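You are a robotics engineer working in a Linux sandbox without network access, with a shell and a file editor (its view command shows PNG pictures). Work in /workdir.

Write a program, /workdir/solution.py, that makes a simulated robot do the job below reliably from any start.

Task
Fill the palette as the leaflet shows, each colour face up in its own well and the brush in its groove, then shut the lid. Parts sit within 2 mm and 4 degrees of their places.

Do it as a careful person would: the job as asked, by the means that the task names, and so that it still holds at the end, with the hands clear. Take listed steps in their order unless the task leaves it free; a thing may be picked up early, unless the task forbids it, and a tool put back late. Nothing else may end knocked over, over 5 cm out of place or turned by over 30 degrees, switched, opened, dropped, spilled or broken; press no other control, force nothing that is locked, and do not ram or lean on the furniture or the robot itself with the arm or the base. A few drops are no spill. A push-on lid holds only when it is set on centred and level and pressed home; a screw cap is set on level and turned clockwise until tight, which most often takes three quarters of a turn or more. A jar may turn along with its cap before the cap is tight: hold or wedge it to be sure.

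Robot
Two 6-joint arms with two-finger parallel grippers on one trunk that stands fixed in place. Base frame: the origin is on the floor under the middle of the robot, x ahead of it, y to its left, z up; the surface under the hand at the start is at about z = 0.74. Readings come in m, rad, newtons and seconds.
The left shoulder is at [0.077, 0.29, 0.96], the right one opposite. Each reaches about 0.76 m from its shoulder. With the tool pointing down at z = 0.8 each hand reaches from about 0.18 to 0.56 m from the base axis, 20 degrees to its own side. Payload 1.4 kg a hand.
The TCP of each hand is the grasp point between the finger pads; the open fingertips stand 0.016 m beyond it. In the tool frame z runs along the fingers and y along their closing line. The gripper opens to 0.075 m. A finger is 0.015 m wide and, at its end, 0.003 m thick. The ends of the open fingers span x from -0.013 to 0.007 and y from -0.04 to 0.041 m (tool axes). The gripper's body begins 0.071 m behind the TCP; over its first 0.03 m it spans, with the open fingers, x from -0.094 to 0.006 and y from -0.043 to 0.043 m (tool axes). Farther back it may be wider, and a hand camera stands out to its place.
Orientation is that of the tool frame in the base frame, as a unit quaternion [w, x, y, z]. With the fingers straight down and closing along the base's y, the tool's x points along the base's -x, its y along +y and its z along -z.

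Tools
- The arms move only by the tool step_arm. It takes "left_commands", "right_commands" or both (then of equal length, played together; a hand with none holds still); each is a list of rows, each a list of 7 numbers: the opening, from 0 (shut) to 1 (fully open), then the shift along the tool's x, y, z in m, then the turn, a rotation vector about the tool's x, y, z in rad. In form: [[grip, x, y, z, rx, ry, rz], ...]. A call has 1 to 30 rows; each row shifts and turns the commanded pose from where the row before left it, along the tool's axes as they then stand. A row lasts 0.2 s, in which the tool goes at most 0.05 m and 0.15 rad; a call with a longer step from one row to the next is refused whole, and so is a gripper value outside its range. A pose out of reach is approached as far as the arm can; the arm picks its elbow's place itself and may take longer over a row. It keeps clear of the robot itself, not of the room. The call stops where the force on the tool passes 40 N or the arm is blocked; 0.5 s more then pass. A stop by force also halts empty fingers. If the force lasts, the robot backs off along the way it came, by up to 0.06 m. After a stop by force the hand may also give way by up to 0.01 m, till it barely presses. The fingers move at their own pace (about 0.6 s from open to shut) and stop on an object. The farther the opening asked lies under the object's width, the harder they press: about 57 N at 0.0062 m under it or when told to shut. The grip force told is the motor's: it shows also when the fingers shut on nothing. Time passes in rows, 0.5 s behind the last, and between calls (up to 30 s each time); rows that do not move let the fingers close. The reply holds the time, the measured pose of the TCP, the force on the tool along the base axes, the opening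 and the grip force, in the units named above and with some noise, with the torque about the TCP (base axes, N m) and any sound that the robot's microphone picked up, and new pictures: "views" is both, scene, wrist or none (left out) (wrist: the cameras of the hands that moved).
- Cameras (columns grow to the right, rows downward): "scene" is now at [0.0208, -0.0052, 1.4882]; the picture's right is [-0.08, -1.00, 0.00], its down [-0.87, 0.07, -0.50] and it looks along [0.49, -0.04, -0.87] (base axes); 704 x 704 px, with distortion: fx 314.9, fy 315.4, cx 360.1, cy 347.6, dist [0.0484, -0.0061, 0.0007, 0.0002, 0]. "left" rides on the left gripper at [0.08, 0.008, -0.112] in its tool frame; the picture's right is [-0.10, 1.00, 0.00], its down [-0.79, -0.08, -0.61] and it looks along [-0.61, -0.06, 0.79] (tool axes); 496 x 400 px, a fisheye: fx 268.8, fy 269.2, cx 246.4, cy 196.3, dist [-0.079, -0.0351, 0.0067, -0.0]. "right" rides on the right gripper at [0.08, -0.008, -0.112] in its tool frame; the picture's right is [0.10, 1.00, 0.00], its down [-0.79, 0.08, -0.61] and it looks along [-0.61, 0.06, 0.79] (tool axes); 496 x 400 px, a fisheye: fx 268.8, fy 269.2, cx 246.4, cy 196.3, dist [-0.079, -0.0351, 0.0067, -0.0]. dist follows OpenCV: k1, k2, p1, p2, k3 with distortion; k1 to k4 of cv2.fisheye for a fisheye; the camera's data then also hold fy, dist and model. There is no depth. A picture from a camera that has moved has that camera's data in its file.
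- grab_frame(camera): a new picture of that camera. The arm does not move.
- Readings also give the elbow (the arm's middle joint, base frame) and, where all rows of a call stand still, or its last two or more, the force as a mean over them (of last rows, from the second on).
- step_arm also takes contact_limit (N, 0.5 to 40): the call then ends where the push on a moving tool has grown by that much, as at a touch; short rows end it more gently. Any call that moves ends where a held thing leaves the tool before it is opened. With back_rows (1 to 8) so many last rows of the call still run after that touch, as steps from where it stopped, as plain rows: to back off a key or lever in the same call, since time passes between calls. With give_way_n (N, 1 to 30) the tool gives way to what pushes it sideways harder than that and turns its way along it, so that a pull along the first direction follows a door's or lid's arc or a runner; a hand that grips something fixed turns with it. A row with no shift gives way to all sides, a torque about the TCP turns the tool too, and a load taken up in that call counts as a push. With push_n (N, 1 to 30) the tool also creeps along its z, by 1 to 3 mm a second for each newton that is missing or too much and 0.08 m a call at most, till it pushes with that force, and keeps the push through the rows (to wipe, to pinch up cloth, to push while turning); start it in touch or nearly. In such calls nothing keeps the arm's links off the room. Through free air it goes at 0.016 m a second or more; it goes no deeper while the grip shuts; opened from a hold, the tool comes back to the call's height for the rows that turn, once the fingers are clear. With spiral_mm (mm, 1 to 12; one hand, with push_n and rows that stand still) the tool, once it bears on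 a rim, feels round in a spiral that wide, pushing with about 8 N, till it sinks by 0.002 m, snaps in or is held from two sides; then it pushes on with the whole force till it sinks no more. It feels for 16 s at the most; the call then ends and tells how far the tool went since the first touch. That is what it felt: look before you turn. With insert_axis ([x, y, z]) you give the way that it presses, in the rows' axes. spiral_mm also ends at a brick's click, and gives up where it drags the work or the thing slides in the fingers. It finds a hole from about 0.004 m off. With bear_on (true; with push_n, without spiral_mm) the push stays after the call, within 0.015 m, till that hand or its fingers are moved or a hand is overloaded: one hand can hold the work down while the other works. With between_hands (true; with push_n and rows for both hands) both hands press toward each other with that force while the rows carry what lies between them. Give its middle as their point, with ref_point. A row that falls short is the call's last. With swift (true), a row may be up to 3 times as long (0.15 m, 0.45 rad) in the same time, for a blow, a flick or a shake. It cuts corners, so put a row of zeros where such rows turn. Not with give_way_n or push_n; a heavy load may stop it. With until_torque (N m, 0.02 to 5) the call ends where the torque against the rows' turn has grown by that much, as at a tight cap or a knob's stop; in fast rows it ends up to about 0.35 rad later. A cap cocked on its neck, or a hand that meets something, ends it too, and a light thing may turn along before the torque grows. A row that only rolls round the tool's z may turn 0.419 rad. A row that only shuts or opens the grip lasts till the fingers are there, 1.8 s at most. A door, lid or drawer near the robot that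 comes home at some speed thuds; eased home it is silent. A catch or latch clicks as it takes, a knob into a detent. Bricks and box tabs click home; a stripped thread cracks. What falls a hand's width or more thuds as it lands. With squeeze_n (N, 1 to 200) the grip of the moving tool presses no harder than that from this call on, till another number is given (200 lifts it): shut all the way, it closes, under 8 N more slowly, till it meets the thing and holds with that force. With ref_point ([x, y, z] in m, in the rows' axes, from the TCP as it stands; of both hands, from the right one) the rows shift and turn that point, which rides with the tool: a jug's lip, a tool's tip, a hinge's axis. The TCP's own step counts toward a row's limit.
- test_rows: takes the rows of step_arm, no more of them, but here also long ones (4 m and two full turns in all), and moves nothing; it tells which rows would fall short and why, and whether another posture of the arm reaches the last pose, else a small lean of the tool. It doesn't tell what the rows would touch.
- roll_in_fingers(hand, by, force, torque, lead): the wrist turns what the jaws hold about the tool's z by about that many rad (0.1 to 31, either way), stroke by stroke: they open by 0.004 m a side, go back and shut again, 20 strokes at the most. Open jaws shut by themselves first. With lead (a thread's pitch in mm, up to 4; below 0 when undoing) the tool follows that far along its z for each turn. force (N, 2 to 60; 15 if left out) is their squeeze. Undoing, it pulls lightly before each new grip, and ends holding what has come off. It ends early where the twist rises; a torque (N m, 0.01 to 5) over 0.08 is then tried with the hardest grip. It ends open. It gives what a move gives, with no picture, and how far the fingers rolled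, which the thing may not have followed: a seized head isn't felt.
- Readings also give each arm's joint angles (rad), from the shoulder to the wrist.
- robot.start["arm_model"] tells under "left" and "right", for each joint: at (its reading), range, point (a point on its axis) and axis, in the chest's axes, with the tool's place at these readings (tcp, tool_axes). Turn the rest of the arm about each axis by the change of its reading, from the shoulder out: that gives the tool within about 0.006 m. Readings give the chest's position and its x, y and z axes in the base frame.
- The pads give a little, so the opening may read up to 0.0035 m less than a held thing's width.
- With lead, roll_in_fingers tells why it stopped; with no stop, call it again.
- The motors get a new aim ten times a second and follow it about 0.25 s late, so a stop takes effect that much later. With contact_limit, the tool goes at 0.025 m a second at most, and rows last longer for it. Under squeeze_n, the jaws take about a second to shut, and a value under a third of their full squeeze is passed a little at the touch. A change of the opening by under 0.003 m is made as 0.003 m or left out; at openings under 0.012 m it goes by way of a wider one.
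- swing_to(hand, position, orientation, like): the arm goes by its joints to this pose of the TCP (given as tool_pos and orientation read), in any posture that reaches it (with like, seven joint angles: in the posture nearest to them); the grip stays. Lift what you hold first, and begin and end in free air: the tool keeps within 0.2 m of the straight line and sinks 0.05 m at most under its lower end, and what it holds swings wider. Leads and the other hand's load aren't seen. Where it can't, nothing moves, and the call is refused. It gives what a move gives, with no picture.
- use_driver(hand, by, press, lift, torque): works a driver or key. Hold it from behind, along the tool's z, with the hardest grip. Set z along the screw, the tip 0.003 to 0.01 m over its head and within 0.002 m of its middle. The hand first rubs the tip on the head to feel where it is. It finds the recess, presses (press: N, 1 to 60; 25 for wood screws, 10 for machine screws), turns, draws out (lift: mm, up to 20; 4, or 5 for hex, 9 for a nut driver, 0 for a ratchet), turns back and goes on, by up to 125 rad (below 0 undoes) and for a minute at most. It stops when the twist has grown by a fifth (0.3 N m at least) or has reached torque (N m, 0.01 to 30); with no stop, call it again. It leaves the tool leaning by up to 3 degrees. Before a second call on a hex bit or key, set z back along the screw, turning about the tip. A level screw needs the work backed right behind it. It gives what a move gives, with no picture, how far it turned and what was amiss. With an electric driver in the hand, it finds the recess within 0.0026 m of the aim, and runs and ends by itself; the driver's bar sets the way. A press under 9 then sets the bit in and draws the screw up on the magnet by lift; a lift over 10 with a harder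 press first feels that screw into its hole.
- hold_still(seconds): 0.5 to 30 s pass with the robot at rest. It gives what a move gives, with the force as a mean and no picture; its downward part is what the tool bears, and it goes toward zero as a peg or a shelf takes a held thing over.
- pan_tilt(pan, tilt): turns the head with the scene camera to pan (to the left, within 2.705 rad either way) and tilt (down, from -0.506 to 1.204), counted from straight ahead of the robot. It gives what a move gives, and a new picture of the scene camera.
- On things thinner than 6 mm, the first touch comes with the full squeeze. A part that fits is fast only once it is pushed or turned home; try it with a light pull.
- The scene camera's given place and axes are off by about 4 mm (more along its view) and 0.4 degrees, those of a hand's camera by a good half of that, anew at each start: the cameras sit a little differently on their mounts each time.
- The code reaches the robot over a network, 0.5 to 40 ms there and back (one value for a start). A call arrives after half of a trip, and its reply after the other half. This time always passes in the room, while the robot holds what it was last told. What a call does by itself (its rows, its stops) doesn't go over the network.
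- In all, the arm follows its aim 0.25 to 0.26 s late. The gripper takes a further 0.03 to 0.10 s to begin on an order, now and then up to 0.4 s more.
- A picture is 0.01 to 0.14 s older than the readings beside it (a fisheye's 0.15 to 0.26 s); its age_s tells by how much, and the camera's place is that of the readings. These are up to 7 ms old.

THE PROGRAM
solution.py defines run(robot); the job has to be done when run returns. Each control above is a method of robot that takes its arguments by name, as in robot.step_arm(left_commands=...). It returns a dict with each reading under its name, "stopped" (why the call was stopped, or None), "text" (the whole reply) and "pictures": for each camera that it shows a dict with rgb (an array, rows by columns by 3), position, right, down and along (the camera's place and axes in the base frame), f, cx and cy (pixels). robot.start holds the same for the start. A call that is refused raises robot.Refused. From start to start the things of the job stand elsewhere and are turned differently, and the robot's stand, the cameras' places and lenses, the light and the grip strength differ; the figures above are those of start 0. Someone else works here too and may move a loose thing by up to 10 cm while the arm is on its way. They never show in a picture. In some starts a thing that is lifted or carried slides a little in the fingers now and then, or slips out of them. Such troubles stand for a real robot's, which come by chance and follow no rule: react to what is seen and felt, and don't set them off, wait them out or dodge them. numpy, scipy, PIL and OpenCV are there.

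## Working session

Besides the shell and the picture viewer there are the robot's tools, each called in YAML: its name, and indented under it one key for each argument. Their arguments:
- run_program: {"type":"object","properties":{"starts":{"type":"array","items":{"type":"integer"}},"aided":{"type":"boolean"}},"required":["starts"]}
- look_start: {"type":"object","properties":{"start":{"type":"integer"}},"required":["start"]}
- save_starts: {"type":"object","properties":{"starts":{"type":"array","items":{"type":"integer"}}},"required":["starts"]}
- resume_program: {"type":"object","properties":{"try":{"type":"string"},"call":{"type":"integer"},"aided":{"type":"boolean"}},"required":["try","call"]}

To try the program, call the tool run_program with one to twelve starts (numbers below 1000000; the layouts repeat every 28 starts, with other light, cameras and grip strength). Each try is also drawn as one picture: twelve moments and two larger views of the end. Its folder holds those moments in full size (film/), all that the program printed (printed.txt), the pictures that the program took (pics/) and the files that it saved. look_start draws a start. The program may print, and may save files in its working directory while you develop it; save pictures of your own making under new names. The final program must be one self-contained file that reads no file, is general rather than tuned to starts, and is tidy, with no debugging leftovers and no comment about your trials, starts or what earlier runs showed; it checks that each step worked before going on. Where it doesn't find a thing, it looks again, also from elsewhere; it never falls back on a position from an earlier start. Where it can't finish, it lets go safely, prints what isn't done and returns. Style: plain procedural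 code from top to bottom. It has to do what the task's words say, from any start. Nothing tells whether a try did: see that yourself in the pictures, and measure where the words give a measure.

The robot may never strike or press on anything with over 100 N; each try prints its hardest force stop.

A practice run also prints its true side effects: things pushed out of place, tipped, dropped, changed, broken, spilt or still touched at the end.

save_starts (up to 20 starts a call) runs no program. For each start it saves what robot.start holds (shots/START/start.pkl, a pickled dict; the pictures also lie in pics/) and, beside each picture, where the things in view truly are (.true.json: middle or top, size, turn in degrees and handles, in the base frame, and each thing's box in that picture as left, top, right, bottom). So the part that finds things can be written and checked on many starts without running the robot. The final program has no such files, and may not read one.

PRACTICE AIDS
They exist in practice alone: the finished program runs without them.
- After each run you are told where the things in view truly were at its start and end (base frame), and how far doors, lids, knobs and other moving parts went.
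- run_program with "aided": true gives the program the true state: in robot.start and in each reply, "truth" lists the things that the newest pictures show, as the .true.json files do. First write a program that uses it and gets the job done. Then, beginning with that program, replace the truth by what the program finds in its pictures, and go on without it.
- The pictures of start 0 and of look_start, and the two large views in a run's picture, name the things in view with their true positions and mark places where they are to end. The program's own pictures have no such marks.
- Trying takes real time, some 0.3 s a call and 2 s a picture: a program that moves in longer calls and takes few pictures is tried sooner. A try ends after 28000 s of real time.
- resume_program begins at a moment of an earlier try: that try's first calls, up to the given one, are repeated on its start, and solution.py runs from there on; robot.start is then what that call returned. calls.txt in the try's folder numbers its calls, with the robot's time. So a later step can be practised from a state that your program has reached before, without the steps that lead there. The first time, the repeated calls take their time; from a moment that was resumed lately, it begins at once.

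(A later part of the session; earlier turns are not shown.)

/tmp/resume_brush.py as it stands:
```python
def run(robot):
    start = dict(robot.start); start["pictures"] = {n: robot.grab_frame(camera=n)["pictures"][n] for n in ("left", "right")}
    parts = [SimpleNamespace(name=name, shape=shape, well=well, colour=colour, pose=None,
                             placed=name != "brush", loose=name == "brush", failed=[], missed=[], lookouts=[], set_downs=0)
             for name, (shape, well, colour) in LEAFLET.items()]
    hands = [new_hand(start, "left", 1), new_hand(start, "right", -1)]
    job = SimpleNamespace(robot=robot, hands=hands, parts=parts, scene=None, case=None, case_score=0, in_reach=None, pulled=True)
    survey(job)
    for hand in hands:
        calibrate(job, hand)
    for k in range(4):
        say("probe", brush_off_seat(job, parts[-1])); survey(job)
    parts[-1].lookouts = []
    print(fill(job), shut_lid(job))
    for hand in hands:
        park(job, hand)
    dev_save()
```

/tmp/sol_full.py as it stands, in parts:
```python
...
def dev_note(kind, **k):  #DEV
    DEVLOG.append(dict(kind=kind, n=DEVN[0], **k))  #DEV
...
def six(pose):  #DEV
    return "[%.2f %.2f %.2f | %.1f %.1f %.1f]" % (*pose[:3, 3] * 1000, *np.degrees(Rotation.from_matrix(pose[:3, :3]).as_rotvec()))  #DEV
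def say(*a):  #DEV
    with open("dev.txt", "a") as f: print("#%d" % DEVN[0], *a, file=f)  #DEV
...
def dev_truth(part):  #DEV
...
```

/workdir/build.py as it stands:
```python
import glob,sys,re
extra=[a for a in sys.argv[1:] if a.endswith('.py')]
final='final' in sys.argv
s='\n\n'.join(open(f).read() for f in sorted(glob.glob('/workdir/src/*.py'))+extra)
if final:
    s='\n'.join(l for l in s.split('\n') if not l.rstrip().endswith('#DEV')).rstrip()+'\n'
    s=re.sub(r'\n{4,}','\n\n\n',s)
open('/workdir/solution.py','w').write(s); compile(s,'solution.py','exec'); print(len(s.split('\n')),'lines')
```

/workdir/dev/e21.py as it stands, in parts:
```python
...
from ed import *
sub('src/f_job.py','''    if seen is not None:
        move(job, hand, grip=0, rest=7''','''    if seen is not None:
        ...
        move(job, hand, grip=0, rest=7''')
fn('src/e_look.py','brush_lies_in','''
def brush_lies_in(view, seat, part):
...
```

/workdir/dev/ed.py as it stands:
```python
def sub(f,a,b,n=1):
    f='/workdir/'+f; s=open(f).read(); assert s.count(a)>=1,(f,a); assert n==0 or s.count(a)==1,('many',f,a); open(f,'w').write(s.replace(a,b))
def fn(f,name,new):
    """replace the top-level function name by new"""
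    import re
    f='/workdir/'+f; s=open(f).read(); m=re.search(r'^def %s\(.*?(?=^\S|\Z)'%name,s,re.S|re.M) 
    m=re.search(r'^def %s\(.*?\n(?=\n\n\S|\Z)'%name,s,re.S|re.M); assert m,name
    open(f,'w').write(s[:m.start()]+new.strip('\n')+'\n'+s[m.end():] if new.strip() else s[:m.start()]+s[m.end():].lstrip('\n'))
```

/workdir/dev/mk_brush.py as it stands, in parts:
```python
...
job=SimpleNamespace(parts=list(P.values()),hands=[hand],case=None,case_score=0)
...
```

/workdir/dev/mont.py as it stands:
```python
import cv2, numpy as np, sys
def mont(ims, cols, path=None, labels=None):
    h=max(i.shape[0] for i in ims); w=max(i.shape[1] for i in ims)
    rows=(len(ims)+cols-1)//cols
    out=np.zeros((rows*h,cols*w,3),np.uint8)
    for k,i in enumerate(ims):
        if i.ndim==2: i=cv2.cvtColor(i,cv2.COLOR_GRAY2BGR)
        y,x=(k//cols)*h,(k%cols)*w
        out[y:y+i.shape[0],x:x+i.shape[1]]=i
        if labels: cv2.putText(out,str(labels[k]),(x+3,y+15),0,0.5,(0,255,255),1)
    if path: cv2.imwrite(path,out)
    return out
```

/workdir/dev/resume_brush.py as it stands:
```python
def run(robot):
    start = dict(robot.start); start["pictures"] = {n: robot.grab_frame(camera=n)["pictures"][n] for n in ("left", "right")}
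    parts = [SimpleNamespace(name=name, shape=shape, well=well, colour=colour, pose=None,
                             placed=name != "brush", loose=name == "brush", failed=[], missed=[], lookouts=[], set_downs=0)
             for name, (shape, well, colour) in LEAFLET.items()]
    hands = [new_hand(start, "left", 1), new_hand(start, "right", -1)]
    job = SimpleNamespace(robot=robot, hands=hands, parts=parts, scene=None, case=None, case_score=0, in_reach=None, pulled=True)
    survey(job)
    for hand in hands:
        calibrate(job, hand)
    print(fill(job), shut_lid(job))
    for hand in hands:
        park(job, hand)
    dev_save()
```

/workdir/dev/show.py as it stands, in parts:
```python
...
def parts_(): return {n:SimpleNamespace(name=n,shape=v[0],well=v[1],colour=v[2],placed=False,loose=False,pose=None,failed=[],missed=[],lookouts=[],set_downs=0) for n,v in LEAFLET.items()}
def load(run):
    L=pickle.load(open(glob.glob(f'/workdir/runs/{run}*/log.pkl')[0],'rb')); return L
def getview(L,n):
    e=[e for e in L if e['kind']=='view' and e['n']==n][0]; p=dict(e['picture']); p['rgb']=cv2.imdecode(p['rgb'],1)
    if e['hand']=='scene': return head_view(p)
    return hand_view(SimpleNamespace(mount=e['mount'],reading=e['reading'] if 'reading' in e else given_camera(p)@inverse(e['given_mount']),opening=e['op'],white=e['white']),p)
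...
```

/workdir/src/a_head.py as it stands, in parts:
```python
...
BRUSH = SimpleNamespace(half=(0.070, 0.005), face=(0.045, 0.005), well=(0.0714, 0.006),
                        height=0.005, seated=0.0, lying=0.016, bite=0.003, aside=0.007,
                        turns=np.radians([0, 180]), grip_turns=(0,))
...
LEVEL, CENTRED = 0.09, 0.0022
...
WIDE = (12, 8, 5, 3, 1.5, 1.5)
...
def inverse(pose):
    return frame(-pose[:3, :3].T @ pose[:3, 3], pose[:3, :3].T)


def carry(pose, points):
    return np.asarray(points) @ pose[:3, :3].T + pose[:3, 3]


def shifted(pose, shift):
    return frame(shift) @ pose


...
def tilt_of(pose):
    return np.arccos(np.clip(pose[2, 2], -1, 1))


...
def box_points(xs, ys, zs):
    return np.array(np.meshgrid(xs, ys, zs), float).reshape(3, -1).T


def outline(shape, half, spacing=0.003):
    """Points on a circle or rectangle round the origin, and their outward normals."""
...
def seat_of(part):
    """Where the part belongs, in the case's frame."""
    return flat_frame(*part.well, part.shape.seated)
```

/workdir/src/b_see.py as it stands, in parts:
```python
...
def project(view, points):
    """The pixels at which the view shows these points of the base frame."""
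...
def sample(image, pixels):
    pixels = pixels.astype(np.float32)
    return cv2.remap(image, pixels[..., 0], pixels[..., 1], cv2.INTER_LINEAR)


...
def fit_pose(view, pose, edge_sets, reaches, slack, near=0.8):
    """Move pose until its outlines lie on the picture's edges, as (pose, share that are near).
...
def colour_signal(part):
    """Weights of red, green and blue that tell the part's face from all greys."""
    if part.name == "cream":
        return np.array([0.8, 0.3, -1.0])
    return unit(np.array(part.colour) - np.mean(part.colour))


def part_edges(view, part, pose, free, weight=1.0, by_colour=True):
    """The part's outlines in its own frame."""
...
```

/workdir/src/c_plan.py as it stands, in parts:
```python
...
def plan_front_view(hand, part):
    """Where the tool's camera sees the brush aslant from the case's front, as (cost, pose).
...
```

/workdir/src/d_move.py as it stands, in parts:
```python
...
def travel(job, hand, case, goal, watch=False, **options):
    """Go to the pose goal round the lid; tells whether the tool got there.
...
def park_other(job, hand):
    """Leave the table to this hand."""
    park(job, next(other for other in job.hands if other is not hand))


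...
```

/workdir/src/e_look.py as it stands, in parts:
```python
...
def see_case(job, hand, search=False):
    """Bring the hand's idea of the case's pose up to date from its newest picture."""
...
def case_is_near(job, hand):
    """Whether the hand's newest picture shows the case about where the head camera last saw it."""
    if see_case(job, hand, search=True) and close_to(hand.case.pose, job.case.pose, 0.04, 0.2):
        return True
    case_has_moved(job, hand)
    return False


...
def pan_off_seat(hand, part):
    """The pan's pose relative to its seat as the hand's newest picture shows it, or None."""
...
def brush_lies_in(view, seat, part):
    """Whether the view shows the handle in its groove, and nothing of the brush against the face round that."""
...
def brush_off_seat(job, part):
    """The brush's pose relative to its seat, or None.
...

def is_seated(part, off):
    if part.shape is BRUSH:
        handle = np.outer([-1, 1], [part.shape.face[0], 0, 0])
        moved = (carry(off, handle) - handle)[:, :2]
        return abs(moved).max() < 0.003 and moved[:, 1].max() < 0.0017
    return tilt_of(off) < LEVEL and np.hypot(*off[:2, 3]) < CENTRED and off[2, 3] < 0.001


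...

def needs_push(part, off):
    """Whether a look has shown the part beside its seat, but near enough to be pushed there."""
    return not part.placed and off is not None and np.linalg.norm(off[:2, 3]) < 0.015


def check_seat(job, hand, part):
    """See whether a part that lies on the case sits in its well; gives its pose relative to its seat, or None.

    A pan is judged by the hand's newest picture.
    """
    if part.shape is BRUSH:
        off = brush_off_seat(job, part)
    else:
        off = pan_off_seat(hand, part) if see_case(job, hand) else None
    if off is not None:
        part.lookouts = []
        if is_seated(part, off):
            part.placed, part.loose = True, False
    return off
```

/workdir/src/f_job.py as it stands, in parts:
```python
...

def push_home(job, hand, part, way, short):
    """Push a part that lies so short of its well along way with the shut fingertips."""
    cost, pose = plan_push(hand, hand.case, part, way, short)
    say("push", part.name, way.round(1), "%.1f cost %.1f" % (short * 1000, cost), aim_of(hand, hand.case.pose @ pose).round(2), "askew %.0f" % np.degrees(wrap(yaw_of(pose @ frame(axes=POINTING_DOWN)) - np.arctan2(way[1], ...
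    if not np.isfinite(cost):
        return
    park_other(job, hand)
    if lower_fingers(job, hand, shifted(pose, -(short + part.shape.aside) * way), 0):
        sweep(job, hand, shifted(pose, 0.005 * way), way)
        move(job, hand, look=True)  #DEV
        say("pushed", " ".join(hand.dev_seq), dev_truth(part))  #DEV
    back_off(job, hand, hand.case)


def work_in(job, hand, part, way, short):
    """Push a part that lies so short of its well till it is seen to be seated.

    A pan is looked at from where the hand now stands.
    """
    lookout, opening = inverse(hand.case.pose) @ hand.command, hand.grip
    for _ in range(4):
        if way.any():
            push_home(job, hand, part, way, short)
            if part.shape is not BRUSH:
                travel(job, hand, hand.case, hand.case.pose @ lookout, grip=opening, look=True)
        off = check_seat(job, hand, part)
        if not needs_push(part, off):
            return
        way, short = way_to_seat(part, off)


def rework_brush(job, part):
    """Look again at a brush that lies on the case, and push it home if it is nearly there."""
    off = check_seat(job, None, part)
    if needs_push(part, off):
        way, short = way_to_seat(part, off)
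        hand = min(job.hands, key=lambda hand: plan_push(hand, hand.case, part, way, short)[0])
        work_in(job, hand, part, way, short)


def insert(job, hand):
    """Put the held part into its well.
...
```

View /workdir/view/a.png

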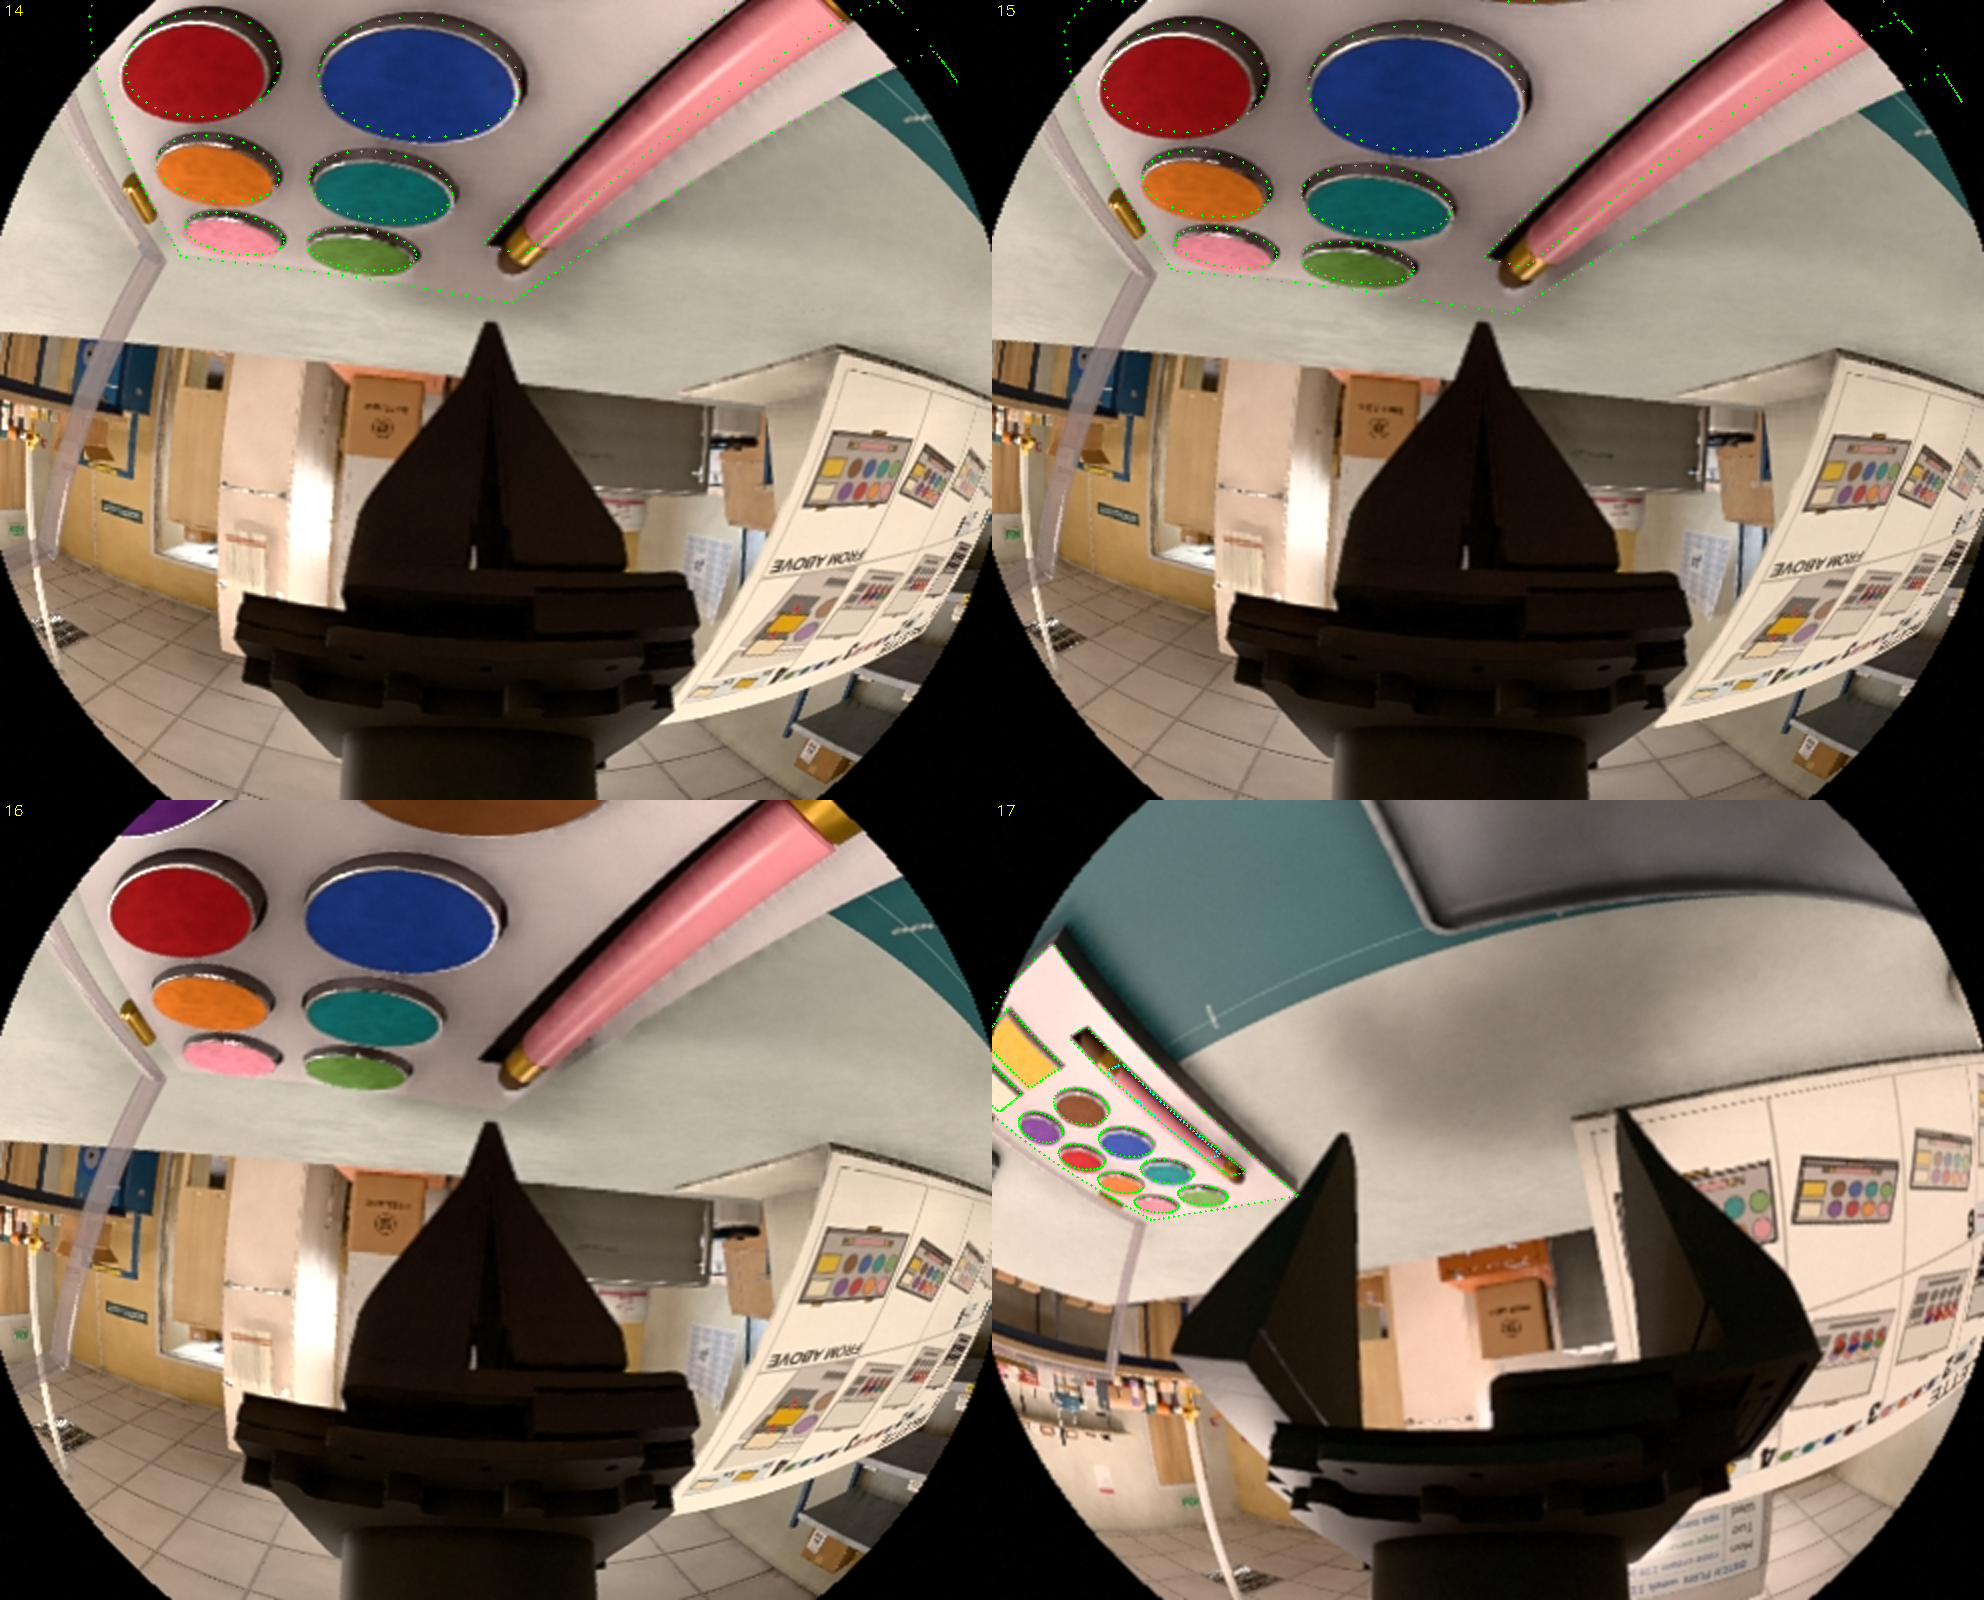

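```bash
cd /workdir; for f in runs/0{28,30,33,34,35,38,39,40,41,42,43,44,45,48}_*/dev.txt; do [ -f $f ] && { echo "$f: $(grep -E 'push brush|lies in|seated\? brush' $f | sed -E 's/^#[0-9]+ //; s/\[ ?0\.[0-9]+ +[-0-9. ]+ +([0-9.]+) +-?0\. *\]/lean \1/; s/eye.*//' | tr '\n' '|' | cut -c1-230)"; }; done
```

```text
runs/028_start116/dev.txt: push brush [-1.  0.  0.] 4.0 cost 0.0 [ 0.48 -0.16  0.75  0.19 -0.01  0.03] askew -90|seated? brush 0.98 [-1.15 -0.21 -0.00 | 0.0 -0.0 -0.4] |
runs/028_start133/dev.txt: push brush [1. 0. 0.] 4.0 cost 0.1 [0.39 0.03 0.76 1.16 0.15 0.05] askew 90|seated? brush 0.92 [-0.66 -0.86 -0.00 | 0.0 0.0 -0.5] |
runs/028_start158/dev.txt: push brush [-1.  0.  0.] 4.0 cost 0.0 [ 0.39 -0.09  0.75  2.31  0.02  0.03] askew 90|seated? brush 0.92 [-2.01 -1.05 -0.00 | 0.0 -0.0 -0.2] |
runs/028_start171/dev.txt: push brush [1. 0. 0.] 4.0 cost 0.1 [ 0.44  0.03  0.75 -1.16  0.07  0.01] askew -90|seated? brush 0.96 [1.74 -1.31 -0.00 | 0.0 0.0 -0.6] |
runs/028_start178/dev.txt: push brush [1. 0. 0.] 4.0 cost 0.0 [ 0.37 -0.04  0.76  1.67  0.01  0.05] askew 90|seated? brush 0.92 [1.96 -0.99 -0.00 | 0.0 0.0 0.9] |
runs/028_start180/dev.txt: push brush [1. 0. 0.] 4.0 cost 0.0 [ 0.39 -0.02  0.75  1.08  0.01 -0.01] askew 90|seated? brush 0.98 [1.79 -0.72 -0.00 | 0.0 -0.0 -0.1] |
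runs/028_start190/dev.txt: push brush [1. 0. 0.] 4.0 cost 0.0 [ 0.38 -0.03  0.76  1.29 -0.02  0.01] askew 90|seated? brush 0.94 [1.71 -0.70 -0.00 | 0.0 -0.0 0.4] |
runs/028_start193/dev.txt: push brush [-1. -0. -0.] 4.0 cost 0.3 lean 0.24 askew -90|seated? brush 0.98 [-1.86 -0.29 -0.00 | 0.0 -0.0 0.2] |
runs/030_start204/dev.txt: push brush [1. 0. 0.] 4.0 cost 0.0 [ 0.34  0.01  0.75  1.3  -0.01 -0.  ] askew 90|seated? brush 0.98 [2.17 -0.10 -0.00 | 0.0 -0.0 0.3] |
runs/030_start206/dev.txt: push brush [1. 0. 0.] 4.0 cost 0.0 [ 0.37 -0.03  0.76  1.67 -0.    0.05] askew 90|seated? brush 0.90 [1.28 -0.84 -0.00 | -0.0 -0.0 1.0] |
runs/030_start209/dev.txt: push brush [-1.  0.  0.] 4.0 cost 1.2 [ 0.47 -0.02  0.76 -0.09  0.22  0.01] askew 0|seated? brush 1.00 [1.06 -1.12 -0.00 | -0.0 -0.0 1.0] |
runs/033_start212/dev.txt: push brush [1. 0. 0.] 4.0 cost 0.0 [ 0.36  0.01  0.76  1.76  0.03 -0.02] askew 90|seated? brush 0.92 [1.40 -0.72 -0.00 | 0.0 -0.0 -0.3] |
runs/033_start213/dev.txt: push brush [-1.  0.  0.] 4.0 cost 0.0 [ 0.44 -0.07  0.76  1.5  -0.06 -0.02] askew 90|seated? brush 0.96 [-0.97 -0.90 -0.00 | 0.0 -0.0 1.1] |
runs/033_start214/dev.txt: push brush [-1.  0.  0.] 4.0 cost 0.0 [ 0.39 -0.09  0.75  2.31  0.01  0.02] askew 90|seated? brush 0.90 [-1.60 -0.48 -0.00 | 0.0 -0.0 0.2] |
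runs/033_start215/dev.txt: push brush [-1.  0.  0.] 4.0 cost 0.0 [ 0.43  0.    0.76 -0.64  0.05  0.01] askew -90|seated? brush 0.94 [0.03 -0.56 -0.00 | 0.0 -0.0 -0.3] |
runs/033_start216/dev.txt: push brush [-1.  0.  0.] 4.0 cost 0.0 [ 0.36 -0.09  0.75 -0.16 -0.01  0.05] askew -90|seated? brush 0.90 [-1.64 -1.22 -0.00 | 0.0 -0.0 0.3] |seated? brush 0.90 [-0.70 -1.21 -0.00 | 0.0 0.0 0.4] |
runs/033_start217/dev.txt: push brush [1. 0. 0.] 4.0 cost 0.1 [0.39 0.03 0.76 1.15 0.16 0.05] askew 90|seated? brush 0.92 [-1.18 -1.62 -0.00 | 0.0 0.0 -0.2] |
runs/033_start218/dev.txt: push brush [1. 0. 0.] 4.0 cost 0.0 [ 0.38 -0.04  0.75  1.32 -0.01  0.01] askew 90|seated? brush 0.96 [1.69 -0.28 -0.00 | 0.0 -0.0 0.5] |
runs/033_start219/dev.txt: push brush [-1.  0.  0.] 4.0 cost 0.0 [ 0.46 -0.1   0.76  0.57  0.02 -0.04] askew -90|seated? brush 0.96 [-1.51 -0.78 -0.00 | 0.0 0.0 -1.1] |
runs/033_start220/dev.txt: push brush [1. 0. 0.] 4.0 cost 0.0 [ 0.37  0.04  0.76  1.37  0.04 -0.02] askew 90|seated? brush 0.90 [-1.48 -0.68 -0.00 | 0.0 -0.0 1.2] |
runs/033_start221/dev.txt: push brush [1. 0. 0.] 4.0 cost 0.3 [0.46 0.01 0.76 0.5  0.25 0.02] askew 90|seated? brush 0.90 [-1.82 -1.31 -0.00 | 0.0 -0.0 -0.9] |
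runs/033_start222/dev.txt: push brush [-1.  0.  0.] 4.0 cost 0.0 [ 0.48 -0.18  0.75 -0.25  0.03  0.01] askew -90|seated? brush 0.90 [-0.90 -0.84 -0.00 | -0.0 -0.0 -0.7] |
runs/033_start223/dev.txt: push brush [1. 0. 0.] 4.0 cost 0.0 [ 0.33  0.01  0.76  1.39 -0.02  0.05] askew 90|seated? brush 0.90 [0.30 -1.18 -0.00 | -0.0 0.0 1.1] |
runs/034_start212/dev.txt: 
runs/034_start214/dev.txt: 
runs/034_start216/dev.txt: 
runs/034_start219/dev.txt: 
runs/035_start224/dev.txt: push brush [1. 0. 0.] 4.0 cost 0.0 [0.37 0.   0.76 0.86 0.08 0.02] askew 90|seated? brush 0.96 [-1.16 -0.14 -0.00 | 0.0 -0.0 0.4] |
runs/035_start225/dev.txt: push brush [-1.  0.  0.] 4.0 cost 0.0 [ 0.43 -0.08  0.75  0.11  0.03  0.03] askew -90|seated? brush 0.92 [0.92 -0.18 -0.00 | 0.0 0.0 -0.9] |
runs/035_start226/dev.txt: push brush [1. 0. 0.] 4.0 cost 0.0 [ 0.37 -0.04  0.76  1.57  0.02  0.01] askew 90|seated? brush 0.90 [1.70 -0.88 -0.00 | 0.0 -0.0 1.0] |
runs/035_start227/dev.txt: push brush [1. 0. 0.] 4.0 cost 0.1 lean 0.07 askew -90|seated? brush 0.96 [2.29 -1.37 -0.00 | 0.0 0.0 -0.5] |
runs/035_start228/dev.txt: push brush [-1.  0.  0.] 4.0 cost 0.0 [ 0.48 -0.17  0.75  0.19 -0.02  0.03] askew -90|seated? brush 0.92 [0.97 -1.05 -0.00 | 0.0 0.0 -1.1] |
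runs/035_start229/dev.txt: push brush [-1.  0.  0.] 4.0 cost 0.0 [ 0.34 -0.14  0.75  2.32 -0.01 -0.02] askew 90|seated? brush 0.92 [-0.68 -0.02 -0.00 | 0.0 0.0 0.0] |
runs/035_start230/dev.txt: push brush [-1.  0.  0.] 4.0 cost 0.1 [ 0.43 -0.    0.75  0.25  0.1   0.04] askew -90|seated? brush 0.94 [1.06 -0.71 -0.00 | 0.0 0.0 -1.2] |
runs/035_start231/dev.txt: push brush [-1.  0.  0.] 4.0 cost 0.0 [ 0.45 -0.08  0.75  0.13  0.04  0.02] askew -90|seated? brush 0.88 [2.05 -1.63 -0.00 | 0.0 0.0 -0.9] |
runs/035_start232/dev.txt: push brush [1. 0. 0.] 4.0 cost 0.0 [ 0.38  0.01  0.75  1.3  -0.02  0.  ] askew 90|seated? brush 1.00 [1.32 -0.03 -0.00 | 0.0 -0.0 0.3] |
runs/035_start233/dev.txt: push brush [-1.  0.  0.] 4.0 cost 0.0 [ 0.4  -0.1   0.75  2.24  0.01 -0.02] askew 90|seated? brush 0.90 [-1.18 -1.71 -0.00 | 0.0 -0.0 0.3] |
runs/035_start234/dev.txt: push brush [1. 0. 0.] 4.0 cost 0.0 [ 0.37 -0.04  0.76  1.67  0.    0.04] askew 90|seated? brush 0.90 [-0.56 -0.45 -0.00 | -0.0 0.0 0.6] |
runs/035_start235/dev.txt: push brush [1. 0. 0.] 4.0 cost 0.0 [ 0.42  0.08  0.76 -2.32 -0.03 -0.02] askew -90|seated? brush 0.92 [1.46 -0.33 -0.00 | 0.0 -0.0 -0.2] |
runs/038_start237/dev.txt: 
runs/039_start13/dev.txt: 
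runs/040_start1/dev.txt: 
runs/040_start11/dev.txt: 
runs/040_start13/dev.txt: 
runs/040_start16/dev.txt: 
runs/040_start19/dev.txt: 
runs/040_start2/dev.txt: 
runs/040_start237/dev.txt: 
runs/040_start25/dev.txt: 
runs/040_start26/dev.txt: 
runs/040_start4/dev.txt: 
runs/040_start5/dev.txt: 
runs/040_start7/dev.txt: 
runs/041_start237/dev.txt: push brush [-1.  0.  0.] 4.0 cost 1.3 [ 0.47 -0.02  0.75 -0.1   0.23  0.01] askew 0|lies in? True TRUTH [-2. -1.  2.] tilt 15|
runs/041_start243/dev.txt: push brush [-1.  0.  0.] 4.0 cost 0.0 [ 0.43  0.    0.75 -0.63  0.04  0.01] askew -90|lies in? True TRUTH [-1. -0.  0.] tilt 15|
runs/041_start29/dev.txt: push brush [-1.  0.  0.] 4.0 cost 0.0 [ 0.43 -0.08  0.75  0.12  0.03  0.03] askew -90|lies in? True TRUTH [-1. -2.  0.] tilt 15|
runs/041_start30/dev.txt: push brush [1. 0. 0.] 4.0 cost 0.0 [ 0.36 -0.03  0.76  1.57  0.01  0.01] askew 90|lies in? True TRUTH [1. 0. 0.] tilt 15|
runs/041_start32/dev.txt: push brush [-1.  0.  0.] 4.0 cost 0.0 [ 0.5  -0.17  0.75  0.18  0.06  0.02] askew -90|lies in? True TRUTH [ 2. -1.  0.] tilt 20|
runs/041_start35/dev.txt: push brush [-1.  0.  0.] 4.0 cost 0.0 [ 0.45 -0.08  0.75  0.12  0.05  0.02] askew -90|lies in? True TRUTH [ 0. -0.  0.] tilt 15|
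runs/041_start53/dev.txt: push brush [1. 0. 0.] 4.0 cost 0.3 [0.46 0.01 0.75 0.51 0.24 0.01] askew 90|lies in? True TRUTH [2. 1. 0.] tilt 15|
runs/041_start54/dev.txt: push brush [-1.  0.  0.] 4.0 cost 0.0 lean 0.02 askew -90|lies in? True TRUTH [-1.  0.  0.] tilt 15|
runs/042_start141/dev.txt: push brush [-1.  0.  0.] 7.0 cost 0.0 [ 0.43 -0.09  0.75  0.1   0.04  0.03] askew -90|lies in? True TRUTH [-2. -1.  0.] tilt 15|
runs/042_start16/dev.txt: push brush [1. 0. 0.] 7.0 cost 0.0 [ 0.36  0.01  0.76  1.76  0.03 -0.02] askew 90|lies in? True TRUTH [2. 0. 0.] tilt 15|
runs/042_start183/dev.txt: push brush [-1.  0.  0.] 7.0 cost 0.0 [ 0.37 -0.15  0.75  1.75 -0.03  0.08] askew 90|lies in? True TRUTH [-1. -0.  0.] tilt 15|
runs/042_start209/dev.txt: push brush [-1.  0.  0.] 7.0 cost 1.3 [ 0.47 -0.02  0.76 -0.09  0.23  0.01] askew 0|lies in? True TRUTH [ 1. -1.  0.] tilt 15|
runs/042_start237/dev.txt: push brush [-1.  0.  0.] 7.0 cost 1.3 [ 0.47 -0.02  0.75 -0.09  0.23  0.01] askew 0|lies in? True TRUTH [ 1. -1.  0.] tilt 15|
runs/042_start36/dev.txt: push brush [1. 0. 0.] 7.0 cost 0.0 [ 0.34  0.01  0.75  1.29 -0.01  0.01] askew 90|lies in? True TRUTH [1. 0. 0.] tilt 15|
runs/042_start38/dev.txt: push brush [1. 0. 0.] 7.0 cost 0.0 [ 0.37 -0.03  0.76  1.66  0.02  0.05] askew 90|lies in? True TRUTH [ 2. -1.  0.] tilt 15|
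runs/042_start40/dev.txt: 
runs/042_start43/dev.txt: push brush [-1.  0.  0.] 7.0 cost 0.0 [ 0.37 -0.15  0.75  1.75 -0.03  0.08] askew 90|lies in? True TRUTH [-1. -0.  0.] tilt 15|
runs/042_start45/dev.txt: push brush [-1.  0.  0.] 7.0 cost 0.0 [ 0.44 -0.07  0.76  1.5  -0.07 -0.01] askew 90|lies in? True TRUTH [-1. -0.  0.] tilt 15|
runs/043_start142/dev.txt: push brush [1. 0. 0.] 7.0 cost 0.0 [ 0.37 -0.06  0.76  1.56  0.02  0.01] askew 90|lies in? True TRUTH [1. 0. 0.] tilt 15|
runs/043_start152/dev.txt: push brush [1. 0. 0.] 7.0 cost 0.0 [ 0.39 -0.04  0.75  1.15  0.   -0.01] askew 90|lies in? True TRUTH [ 1. -0.  0.] tilt 10|
runs/043_start170/dev.txt: push brush [1. 0. 0.] 7.0 cost 0.0 [ 0.37 -0.05  0.76  1.55  0.01  0.02] askew 90|lies in? True TRUTH [ 2. -1.  0.] tilt 15|
runs/043_start180/dev.txt: push brush [1. 0. 0.] 7.0 cost 0.0 [ 0.39 -0.04  0.75  1.14  0.01 -0.01] askew 90|lies in? True TRUTH [2. 0. 0.] tilt 15|
runs/043_start30/dev.txt: push brush [1. 0. 0.] 7.0 cost 0.0 [ 0.37 -0.06  0.76  1.55  0.03  0.01] askew 90|lies in? True TRUTH [ 2. -2.  0.] tilt 15|
runs/043_start40/dev.txt: push brush [1. 0. 0.] 7.0 cost 0.0 [ 0.39 -0.04  0.75  1.13  0.01 -0.01] askew 90|lies in? True TRUTH [-0. -1.  0.] tilt 15|
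runs/043_start41/dev.txt: push brush [-1.  0.  0.] 7.0 cost 1.3 [ 0.47 -0.02  0.75 -0.11  0.23  0.01] askew 0|lies in? True TRUTH [-1. -1.  0.] tilt 15|
runs/044_start127/dev.txt: push brush [-1.  0.  0.] 7.0 cost 0.0 [ 0.37 -0.15  0.75  1.75 -0.04  0.08] askew 90|lies in? True TRUTH [-1.  1.  0.] tilt 15|
runs/044_start129/dev.txt: 
runs/044_start142/dev.txt: push brush [1. 0. 0.] 7.0 cost 0.0 lean 0.03 askew 90|lies in? True TRUTH [ 0. -1.  0.] tilt 15|
runs/044_start170/dev.txt: push brush [1. 0. 0.] 7.0 cost 0.0 [ 0.38 -0.06  0.76  1.55  0.02  0.01] askew 90|lies in? True TRUTH [ 2. -2.  0.] tilt 15|
runs/044_start37/dev.txt: push brush [-1.  0.  0.] 7.0 cost 0.0 [ 0.44 -0.1   0.75  2.25  0.02 -0.03] askew 90|lies in? True TRUTH [-2. -2.  0.] tilt 15|
runs/044_start45/dev.txt: push brush [-1.  0.  0.] 7.0 cost 0.0 [ 0.41 -0.04  0.75  1.51 -0.06 -0.02] askew 90|lies in? True TRUTH [-1. -1.  0.] tilt 15|
runs/044_start68/dev.txt: push brush [1. 0. 0.] 7.0 cost 0.0 [ 0.4  -0.05  0.75  1.16  0.01 -0.01] askew 90|lies in? True TRUTH [ 1. -1.  0.] tilt 15|
runs/045_start101/dev.txt: push brush [-1.  0.  0.] 7.0 cost 0.0 [ 0.44 -0.07  0.75  1.5  -0.07 -0.02] askew 90|lies in? True TRUTH [-2. -1.  0.] tilt 15|
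runs/045_start129/dev.txt: push brush [-1.  0.  0.] 7.0 cost 0.0 [ 0.43 -0.07  0.76  1.49 -0.06 -0.02] askew 90|lies in? True TRUTH [-2. -1.  0.] tilt 15|
runs/045_start45/dev.txt: push brush [-1.  0.  0.] 7.0 cost 0.0 [ 0.44 -0.07  0.76  1.5  -0.06 -0.01] askew 90|lies in? True TRUTH [-2. -2.  0.] tilt 15|
runs/045_start73/dev.txt: push brush [-1.  0.  0.] 7.0 cost 0.0 [ 0.41 -0.04  0.76  1.5  -0.05 -0.02] askew 90|lies in? True TRUTH [-1. -1.  0.] tilt 15|
runs/048_start265/dev.txt: push brush [-1.  0.  0.] 7.0 cost 1.3 [ 0.47 -0.02  0.76 -0.1   0.23  0.01] askew 0|lies in? True TRUTH [ 1. -1.  0.] tilt 15|
```

```bash
cd /workdir; cat dev/ed.py; cat > dev/e22.py <<'EOF'
import sys; sys.path.insert(0,'dev')
from ed import *
fn('e_look.py','brush_off_seat','''def brush_off_seat(job, part):
    """Look whether the brush lies in its groove, as (whether it does, its pose relative to its seat or None).

    It is seen from the front, where an end that rests on the rim stands out as if turned.
    """
    _, pose, hand = min(((*plan_front_view(hand, part), hand) for hand in job.hands), key=lambda plan: plan[0])
    part.lookouts = [*part.lookouts[-2:], carry(inverse(hand.case.pose @ seat_of(part)) @ pose, hand.mount[:3, 3])]
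    say("lookout", hand.name, "%.1f" % _, (part.lookouts[-1] * 1000).round())  #DEV
    park_other(job, hand)
    if not (travel(job, hand, hand.case, pose, look=True) and case_is_near(job, hand)):
        return False, None
    view, seat = hand.view, hand.case.pose @ seat_of(part)
    say("lies in?", brush_lies_in(view, seat, part), dev_truth(part))  #DEV
    if brush_lies_in(view, seat, part):
        return True, np.eye(4)

    def back_and_ends(pose):
        back, _, *ends = part_edges(view, part, pose, view.free)
        return [back, *ends]

    seen, share = fit_pose(view, seat, back_and_ends, WIDE, (0.02, 0.02, 1e-5, 1e-4, 1e-4, 0.3))
    dev_note("part", pose=seen, name=part.name, share=share)  #DEV
    say("seated? brush %.2f" % share, six(inverse(seat) @ seen), "eye", (carry(inverse(seat), view.camera[:3, 3]) * 1000).round(), "%.2f" % hand.dev_share, dev_truth(part))  #DEV
    return False, inverse(seat) @ seen if share > 0.7 else None
''')
EOF
cat dev/t_brush13.py; cat dev/mk_brush.py
```

```text
def sub(f,a,b,n=1):
    f='/workdir/'+f; s=open(f).read(); assert s.count(a)>=1,(f,a); assert n==0 or s.count(a)==1,('many',f,a); open(f,'w').write(s.replace(a,b))
def fn(f,name,new):
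    """replace the top-level function name by new"""
    import re
    f='/workdir/'+f; s=open(f).read(); m=re.search(r'^def %s\(.*?(?=^\S|\Z)'%name,s,re.S|re.M) 
    m=re.search(r'^def %s\(.*?\n(?=\n\n\S|\Z)'%name,s,re.S|re.M); assert m,name
    open(f,'w').write(s[:m.start()]+new.strip('\n')+'\n'+s[m.end():] if new.strip() else s[:m.start()]+s[m.end():].lstrip('\n'))
from t_brush import *
se=np.array([s['seated'] for s in S]); R=[]
for s in S:
    sh,d=fit(mk(s,1),s['case']@seat_of(part),0,WIDE); R.append([sh,abs(d).max(),d[:,1].max()])
R=np.array(R); ok=(R[:,0]>.7)&(R[:,1]<3)&(R[:,2]<1.7); print(ok[se].sum(),se.sum(),ok[~se].sum(),np.percentile(R[se,2],[50,90,100]))
from replay import *
import os,re
os.chdir('/tmp')
S=[]
for f in sorted(glob.glob('/workdir/runs/0[23]*/dev.txt')):
    run=f.split('/')[-2]; ls=[l for l in open(f) if 'seated? brush' in l and 'eye' in l]
    if not ls or not os.path.exists(f[:-7]+'log.pkl'): continue
    L=load(run)
    for l in ls:
        n=int(l.split()[0][1:]); e=[e for e in L if e['kind']=='view' and e['n']==n][0]
        c=[x for x in L if x['kind']=='case' and x['n']==n][-1]['pose']
        m=re.search(r'TRUTH \[(.*?)\]',l); t=np.array(m.group(1).split(),float) if m else None
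        p=dict(e['picture']); p['rgb']=cv2.imdecode(p['rgb'],1)
        S.append(dict(run=run,n=n,picture=p,mount=e['mount'],reading=e['reading'],op=e['op'],white=e['white'],case=c,truth=t,seated=t is None or t[2]<1))
run='036_start243'
hand=offline_hand(run,'left'); P=parts_()
for p in P.values(): p.placed=p.name!='brush'
P['brush'].loose=True
job=SimpleNamespace(parts=list(P.values()),hands=[hand],case=None,case_score=0)
job.scene=head_view(rawpic(run,903)[0]); note_case(job,find_case_from_head(job))
for n,op in ((900,.035),(904,.035),(980,0),(1009,0),(1047,0),(1050,0),(1124,0),(1127,0),(1249,0),(1252,0)):
    hand.case=job.case; set_view(hand,run,n,op); see_case(job,hand,search=True)
    S.append(dict(run=run,n=n,picture=hand.view.picture,mount=hand.mount,reading=hand.reading,op=op,white=hand.white,case=hand.case.pose,truth=None,seated=True))
pickle.dump(S,open('/workdir/dev/brush.pkl','wb')); print(len(S),sum(not s['seated'] for s in S))
```

```bash
cd /workdir; cat > dev/t_lies.py <<'EOF'
import sys; sys.path.insert(0,'/workdir/dev')
from show import *
import os,re
os.chdir('/tmp')
part=parts_()['brush']
def measures(view,seat):
    def ratios(points, beside):
        pixels = np.array([project(view, carry(seat, points + shift)) for shift in (0, beside)])
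        rgb = sample(view.rgb, pixels)[:, (sample(view.free, pixels) > 0.99).all(0)] + 0.02
        return rgb[0] / rgb[1]
    eye = carry(inverse(seat), view.camera[:3, 3])
    hidden = BRUSH.face[1] * np.hypot(*eye[1:]) / eye[2]
    ring, outward = outline(BRUSH, (BRUSH.well[0] + 0.003, hidden + 0.001), 0.001)
    darkening = 1 - ratios(ring, 0.007 * outward).min(1)
    handle = ratios(box_points(np.arange(-0.04, 0.041, 0.002), [-0.002], [0]), np.array([0, 0.018, 0]))
    return len(darkening)/len(ring), np.median(handle @ colour_signal(part)), np.median(handle), np.convolve(darkening, np.ones(7) / 7).max(), np.linalg.norm(eye)
R=[]
for f in sorted(glob.glob('/workdir/runs/0[2345]*/dev.txt')):
    run=f.split('/')[-2]; ls=[l for l in open(f) if ('seated? brush' in l and 'eye' in l) or 'lies in?' in l]
    if not ls or not os.path.exists(f[:-7]+'log.pkl'): continue
    L=load(run); done=set()
    for l in ls:
        n=int(l.split()[0][1:])
        if n in done: continue
        done.add(n)
        c=[x for x in L if x['kind']=='case' and x['n']==n][-1]['pose']
        m=re.search(r'TRUTH \[(.*?)\]',l); t=np.array(m.group(1).split(),float) if m else None
        v=getview(L,n); seat=c@seat_of(part)
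        R.append((run,n,t,brush_lies_in(v,seat,part),measures(v,seat)))
se=[r for r in R if r[2] is None or r[2][2]<1]; un=[r for r in R if not(r[2] is None or r[2][2]<1)]
print(len(se),sum(r[3] for r in se),len(un),sum(r[3] for r in un))
print('seated dark pct',np.percentile([r[4][3] for r in se],[50,90,95,100]))
for r in sorted(se,key=lambda r:-r[4][3])[:6]: print(r[:4],np.round(r[4],2))
for r in un: print('UN',r[:4],np.round(r[4],2))
EOF
timeout 550 python dev/t_lies.py
```

```text
114 114 20 0
seated dark pct [0.10265863 0.14614378 0.14996224 0.18825459]
('043_start152', 220, array([ 1., -0.,  0.]), np.True_) [1.   0.25 0.59 0.19 0.19]
('024_start116', 217, array([-1., -1.,  0.]), np.True_) [1.   0.24 0.77 0.17 0.18]
('043_start180', 227, array([2., 0., 0.]), np.True_) [1.   0.26 0.63 0.17 0.19]
('023_start16', 190, array([-1., -0.,  0.]), np.True_) [0.99 0.26 0.59 0.17 0.19]
('042_start16', 211, array([2., 0., 0.]), np.True_) [1.   0.23 0.6  0.16 0.19]
('027_start159', 176, array([1., 1., 0.]), np.True_) [0.99 0.22 0.56 0.15 0.19]
UN ('021_start40', 212, array([ 4., -1.,  2.]), np.False_) [0.99 0.27 0.69 0.87 0.18]
UN ('021_start40', 214, array([ 4., -1.,  2.]), np.False_) [1.   0.26 0.69 0.87 0.19]
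UN ('021_start40', 224, array([7., 0., 2.]), np.False_) [0.97 0.21 0.45 0.89 0.19]
UN ('021_start40', 226, array([7., 0., 2.]), np.False_) [0.98 0.2  0.46 0.87 0.2 ]
UN ('021_start53', 249, array([ 7., -0.,  2.]), np.False_) [1.   0.26 0.52 0.85 0.18]
UN ('021_start53', 251, array([ 7., -0.,  2.]), np.False_) [1.   0.22 0.51 0.84 0.18]
UN ('023_start16', 185, array([3., 0., 2.]), np.False_) [1.   0.26 0.54 0.67 0.19]
UN ('041_start237', 253, array([-2., -1.,  2.]), np.False_) [0.94 0.17 0.22 0.61 0.21]
UN ('049_start265', 8, array([-2., -1.,  2.]), np.False_) [0.9  0.17 0.31 0.62 0.22]
UN ('049_start265', 10, array([-2., -1.,  2.]), np.False_) [0.94 0.16 0.23 0.81 0.26]
UN ('049_start265', 12, array([-2., -1.,  2.]), np.False_) [0.92 0.16 0.31 0.45 0.25]
UN ('049_start265', 14, array([-2., -1.,  2.]), np.False_) [1.   0.16 0.2  0.82 0.25]
UN ('049_start265', 17, array([-2., -1.,  2.]), np.False_) [1.   0.17 0.3  0.72 0.24]
UN ('049_start265', 23, array([-1., -0.,  2.]), np.False_) [0.99 0.16 0.22 0.73 0.23]
UN ('049_start265', 30, array([-2., -0.,  2.]), np.False_) [0.99 0.19 0.22 0.72 0.24]
UN ('049_start265', 37, array([-2., -0.,  2.]), np.False_) [1.   0.18 0.23 0.73 0.24]
UN ('049_start265', 54, array([-2., -0.,  2.]), np.False_) [0.94 0.16 0.24 0.69 0.22]
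UN ('049_start265', 60, array([-2., -0.,  2.]), np.False_) [1.   0.17 0.23 0.73 0.24]
UN ('050_start265', 9, array([-2., -1.,  2.]), np.False_) [0.89 0.2  0.32 0.65 0.22]
UN ('050_start265', 17, array([-2., -2.,  2.]), np.False_) [0.99 0.19 0.37 0.73 0.24]
```

```bash
cd /workdir; cat > dev/e22.py <<'EOF'
import sys; sys.path.insert(0,'dev')
from ed import *
fn('src/e_look.py','brush_off_seat','''def look_at_brush(job, part):
    """Whether the brush lies in its groove, and else its pose relative to its seat or None.

    It is seen from the front, where an end that rests on the rim stands out as if turned.
    """
    _, pose, hand = min(((*plan_front_view(hand, part), hand) for hand in job.hands), key=lambda plan: plan[0])
    part.lookouts = [*part.lookouts[-2:], carry(inverse(hand.case.pose @ seat_of(part)) @ pose, hand.mount[:3, 3])]
    say("lookout", hand.name, "%.1f" % _, (part.lookouts[-1] * 1000).round())  #DEV
    park_other(job, hand)
    if not (travel(job, hand, hand.case, pose, look=True) and case_is_near(job, hand)):
        return False, None
    view, seat = hand.view, hand.case.pose @ seat_of(part)
    say("lies in?", brush_lies_in(view, seat, part), dev_truth(part))  #DEV
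    if brush_lies_in(view, seat, part):
        return True, None

    def back_and_ends(pose):
        back, _, *ends = part_edges(view, part, pose, view.free)
        return [back, *ends]

    seen, share = fit_pose(view, seat, back_and_ends, WIDE, (0.02, 0.02, 1e-5, 1e-4, 1e-4, 0.3))
    dev_note("part", pose=seen, name=part.name, share=share)  #DEV
    say("seated? brush %.2f" % share, six(inverse(seat) @ seen), "eye", (carry(inverse(seat), view.camera[:3, 3]) * 1000).round(), "%.2f" % hand.dev_share, dev_truth(part))  #DEV
    return False, (inverse(seat) @ seen if share > 0.7 else None)
''')
fn('src/e_look.py','is_seated','')
fn('src/e_look.py','check_seat','''def check_seat(job, hand, part):
    """See whether a part that lies on the case sits in its well.

    Gives its pose relative to its seat if it is seen near enough to be pushed there, else None.
    A pan is judged by the hand's newest picture.
    """
    if part.shape is BRUSH:
        seated, off = look_at_brush(job, part)
    else:
        off = pan_off_seat(hand, part) if see_case(job, hand) else None
        seated = off is not None and tilt_of(off) < LEVEL and np.hypot(*off[:2, 3]) < CENTRED and off[2, 3] < 0.001
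    if seated:
        part.placed, part.loose = True, False
    return None if seated or off is None or np.linalg.norm(off[:2, 3]) > 0.015 else off
''')
fn('src/e_look.py','needs_push','')
sub('src/f_job.py','''        if not needs_push(part, off):
            return
''','''        if off is None:
            return
''')
sub('src/f_job.py','    if needs_push(part, off):\n','    if off is not None:\n')
sub('src/f_job.py','''def push_home(job, hand, part, way, short):
    """Push a part that lies so short of its well along way with the shut fingertips."""''','''def push_home(job, hand, part, way, short, gap):
    """Push a part that lies so short of its well along way with the fingertips, parted by gap."""''')
sub('src/f_job.py','shifted(pose, -(short + part.shape.aside) * way), 0):','shifted(pose, -(short + part.shape.aside) * way), gap):')
sub('src/f_job.py','''    A pan is looked at from where the hand now stands.
    """
    lookout, opening = inverse(hand.case.pose) @ hand.command, hand.grip
    for _ in range(4):
        if way.any():
            push_home(job, hand, part, way, short)
''','''    A pan is looked at from where the hand now stands. The brush's round end may glance
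    off the shut fingertips, so from the second push on they are parted to catch it.
    """
    lookout, opening = inverse(hand.case.pose) @ hand.command, hand.grip
    for go in range(4):
        if way.any():
            push_home(job, hand, part, way, short, 0.004 if go and part.shape is BRUSH else 0)
''')
EOF
python dev/e22.py && grep -n "is_seated\|needs_push\|brush_off_seat" src/*.py; python build.py dev/resume_brush.py; sed -n '/^def way_to_seat/,$p' src/e_look.py
```

```text
2055 lines
def way_to_seat(part, off):
    """Along which way in the case's frame the part is best pushed, and how short it is of its seat."""
    way = unit((off[:3, 2] if tilt_of(off) > LEVEL else -off[:3, 3]) * [1, 1, 0])
    if part.shape is BRUSH:  # The end that rests on the rim seems to lie nearer the hinge.
        way = np.eye(3)[0] * np.copysign(1, -off[0, 3] - BRUSH.face[0] * yaw_of(off))
    elif part.shape is OBLONG:
        axis = abs(way).argmax()
        way = np.eye(3)[axis] * np.copysign(1, way[axis])
    return way, max(-off[:3, 3] @ way, ROUND.aside)


def check_seat(job, hand, part):
    """See whether a part that lies on the case sits in its well.

    Gives its pose relative to its seat if it is seen near enough to be pushed there, else None.
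    A pan is judged by the hand's newest picture.
    """
    if part.shape is BRUSH:
        seated, off = look_at_brush(job, part)
    else:
        off = pan_off_seat(hand, part) if see_case(job, hand) else None
        seated = off is not None and tilt_of(off) < LEVEL and np.hypot(*off[:2, 3]) < CENTRED and off[2, 3] < 0.001
    if seated:
        part.placed, part.loose = True, False
    return None if seated or off is None or np.linalg.norm(off[:2, 3]) > 0.015 else off
```

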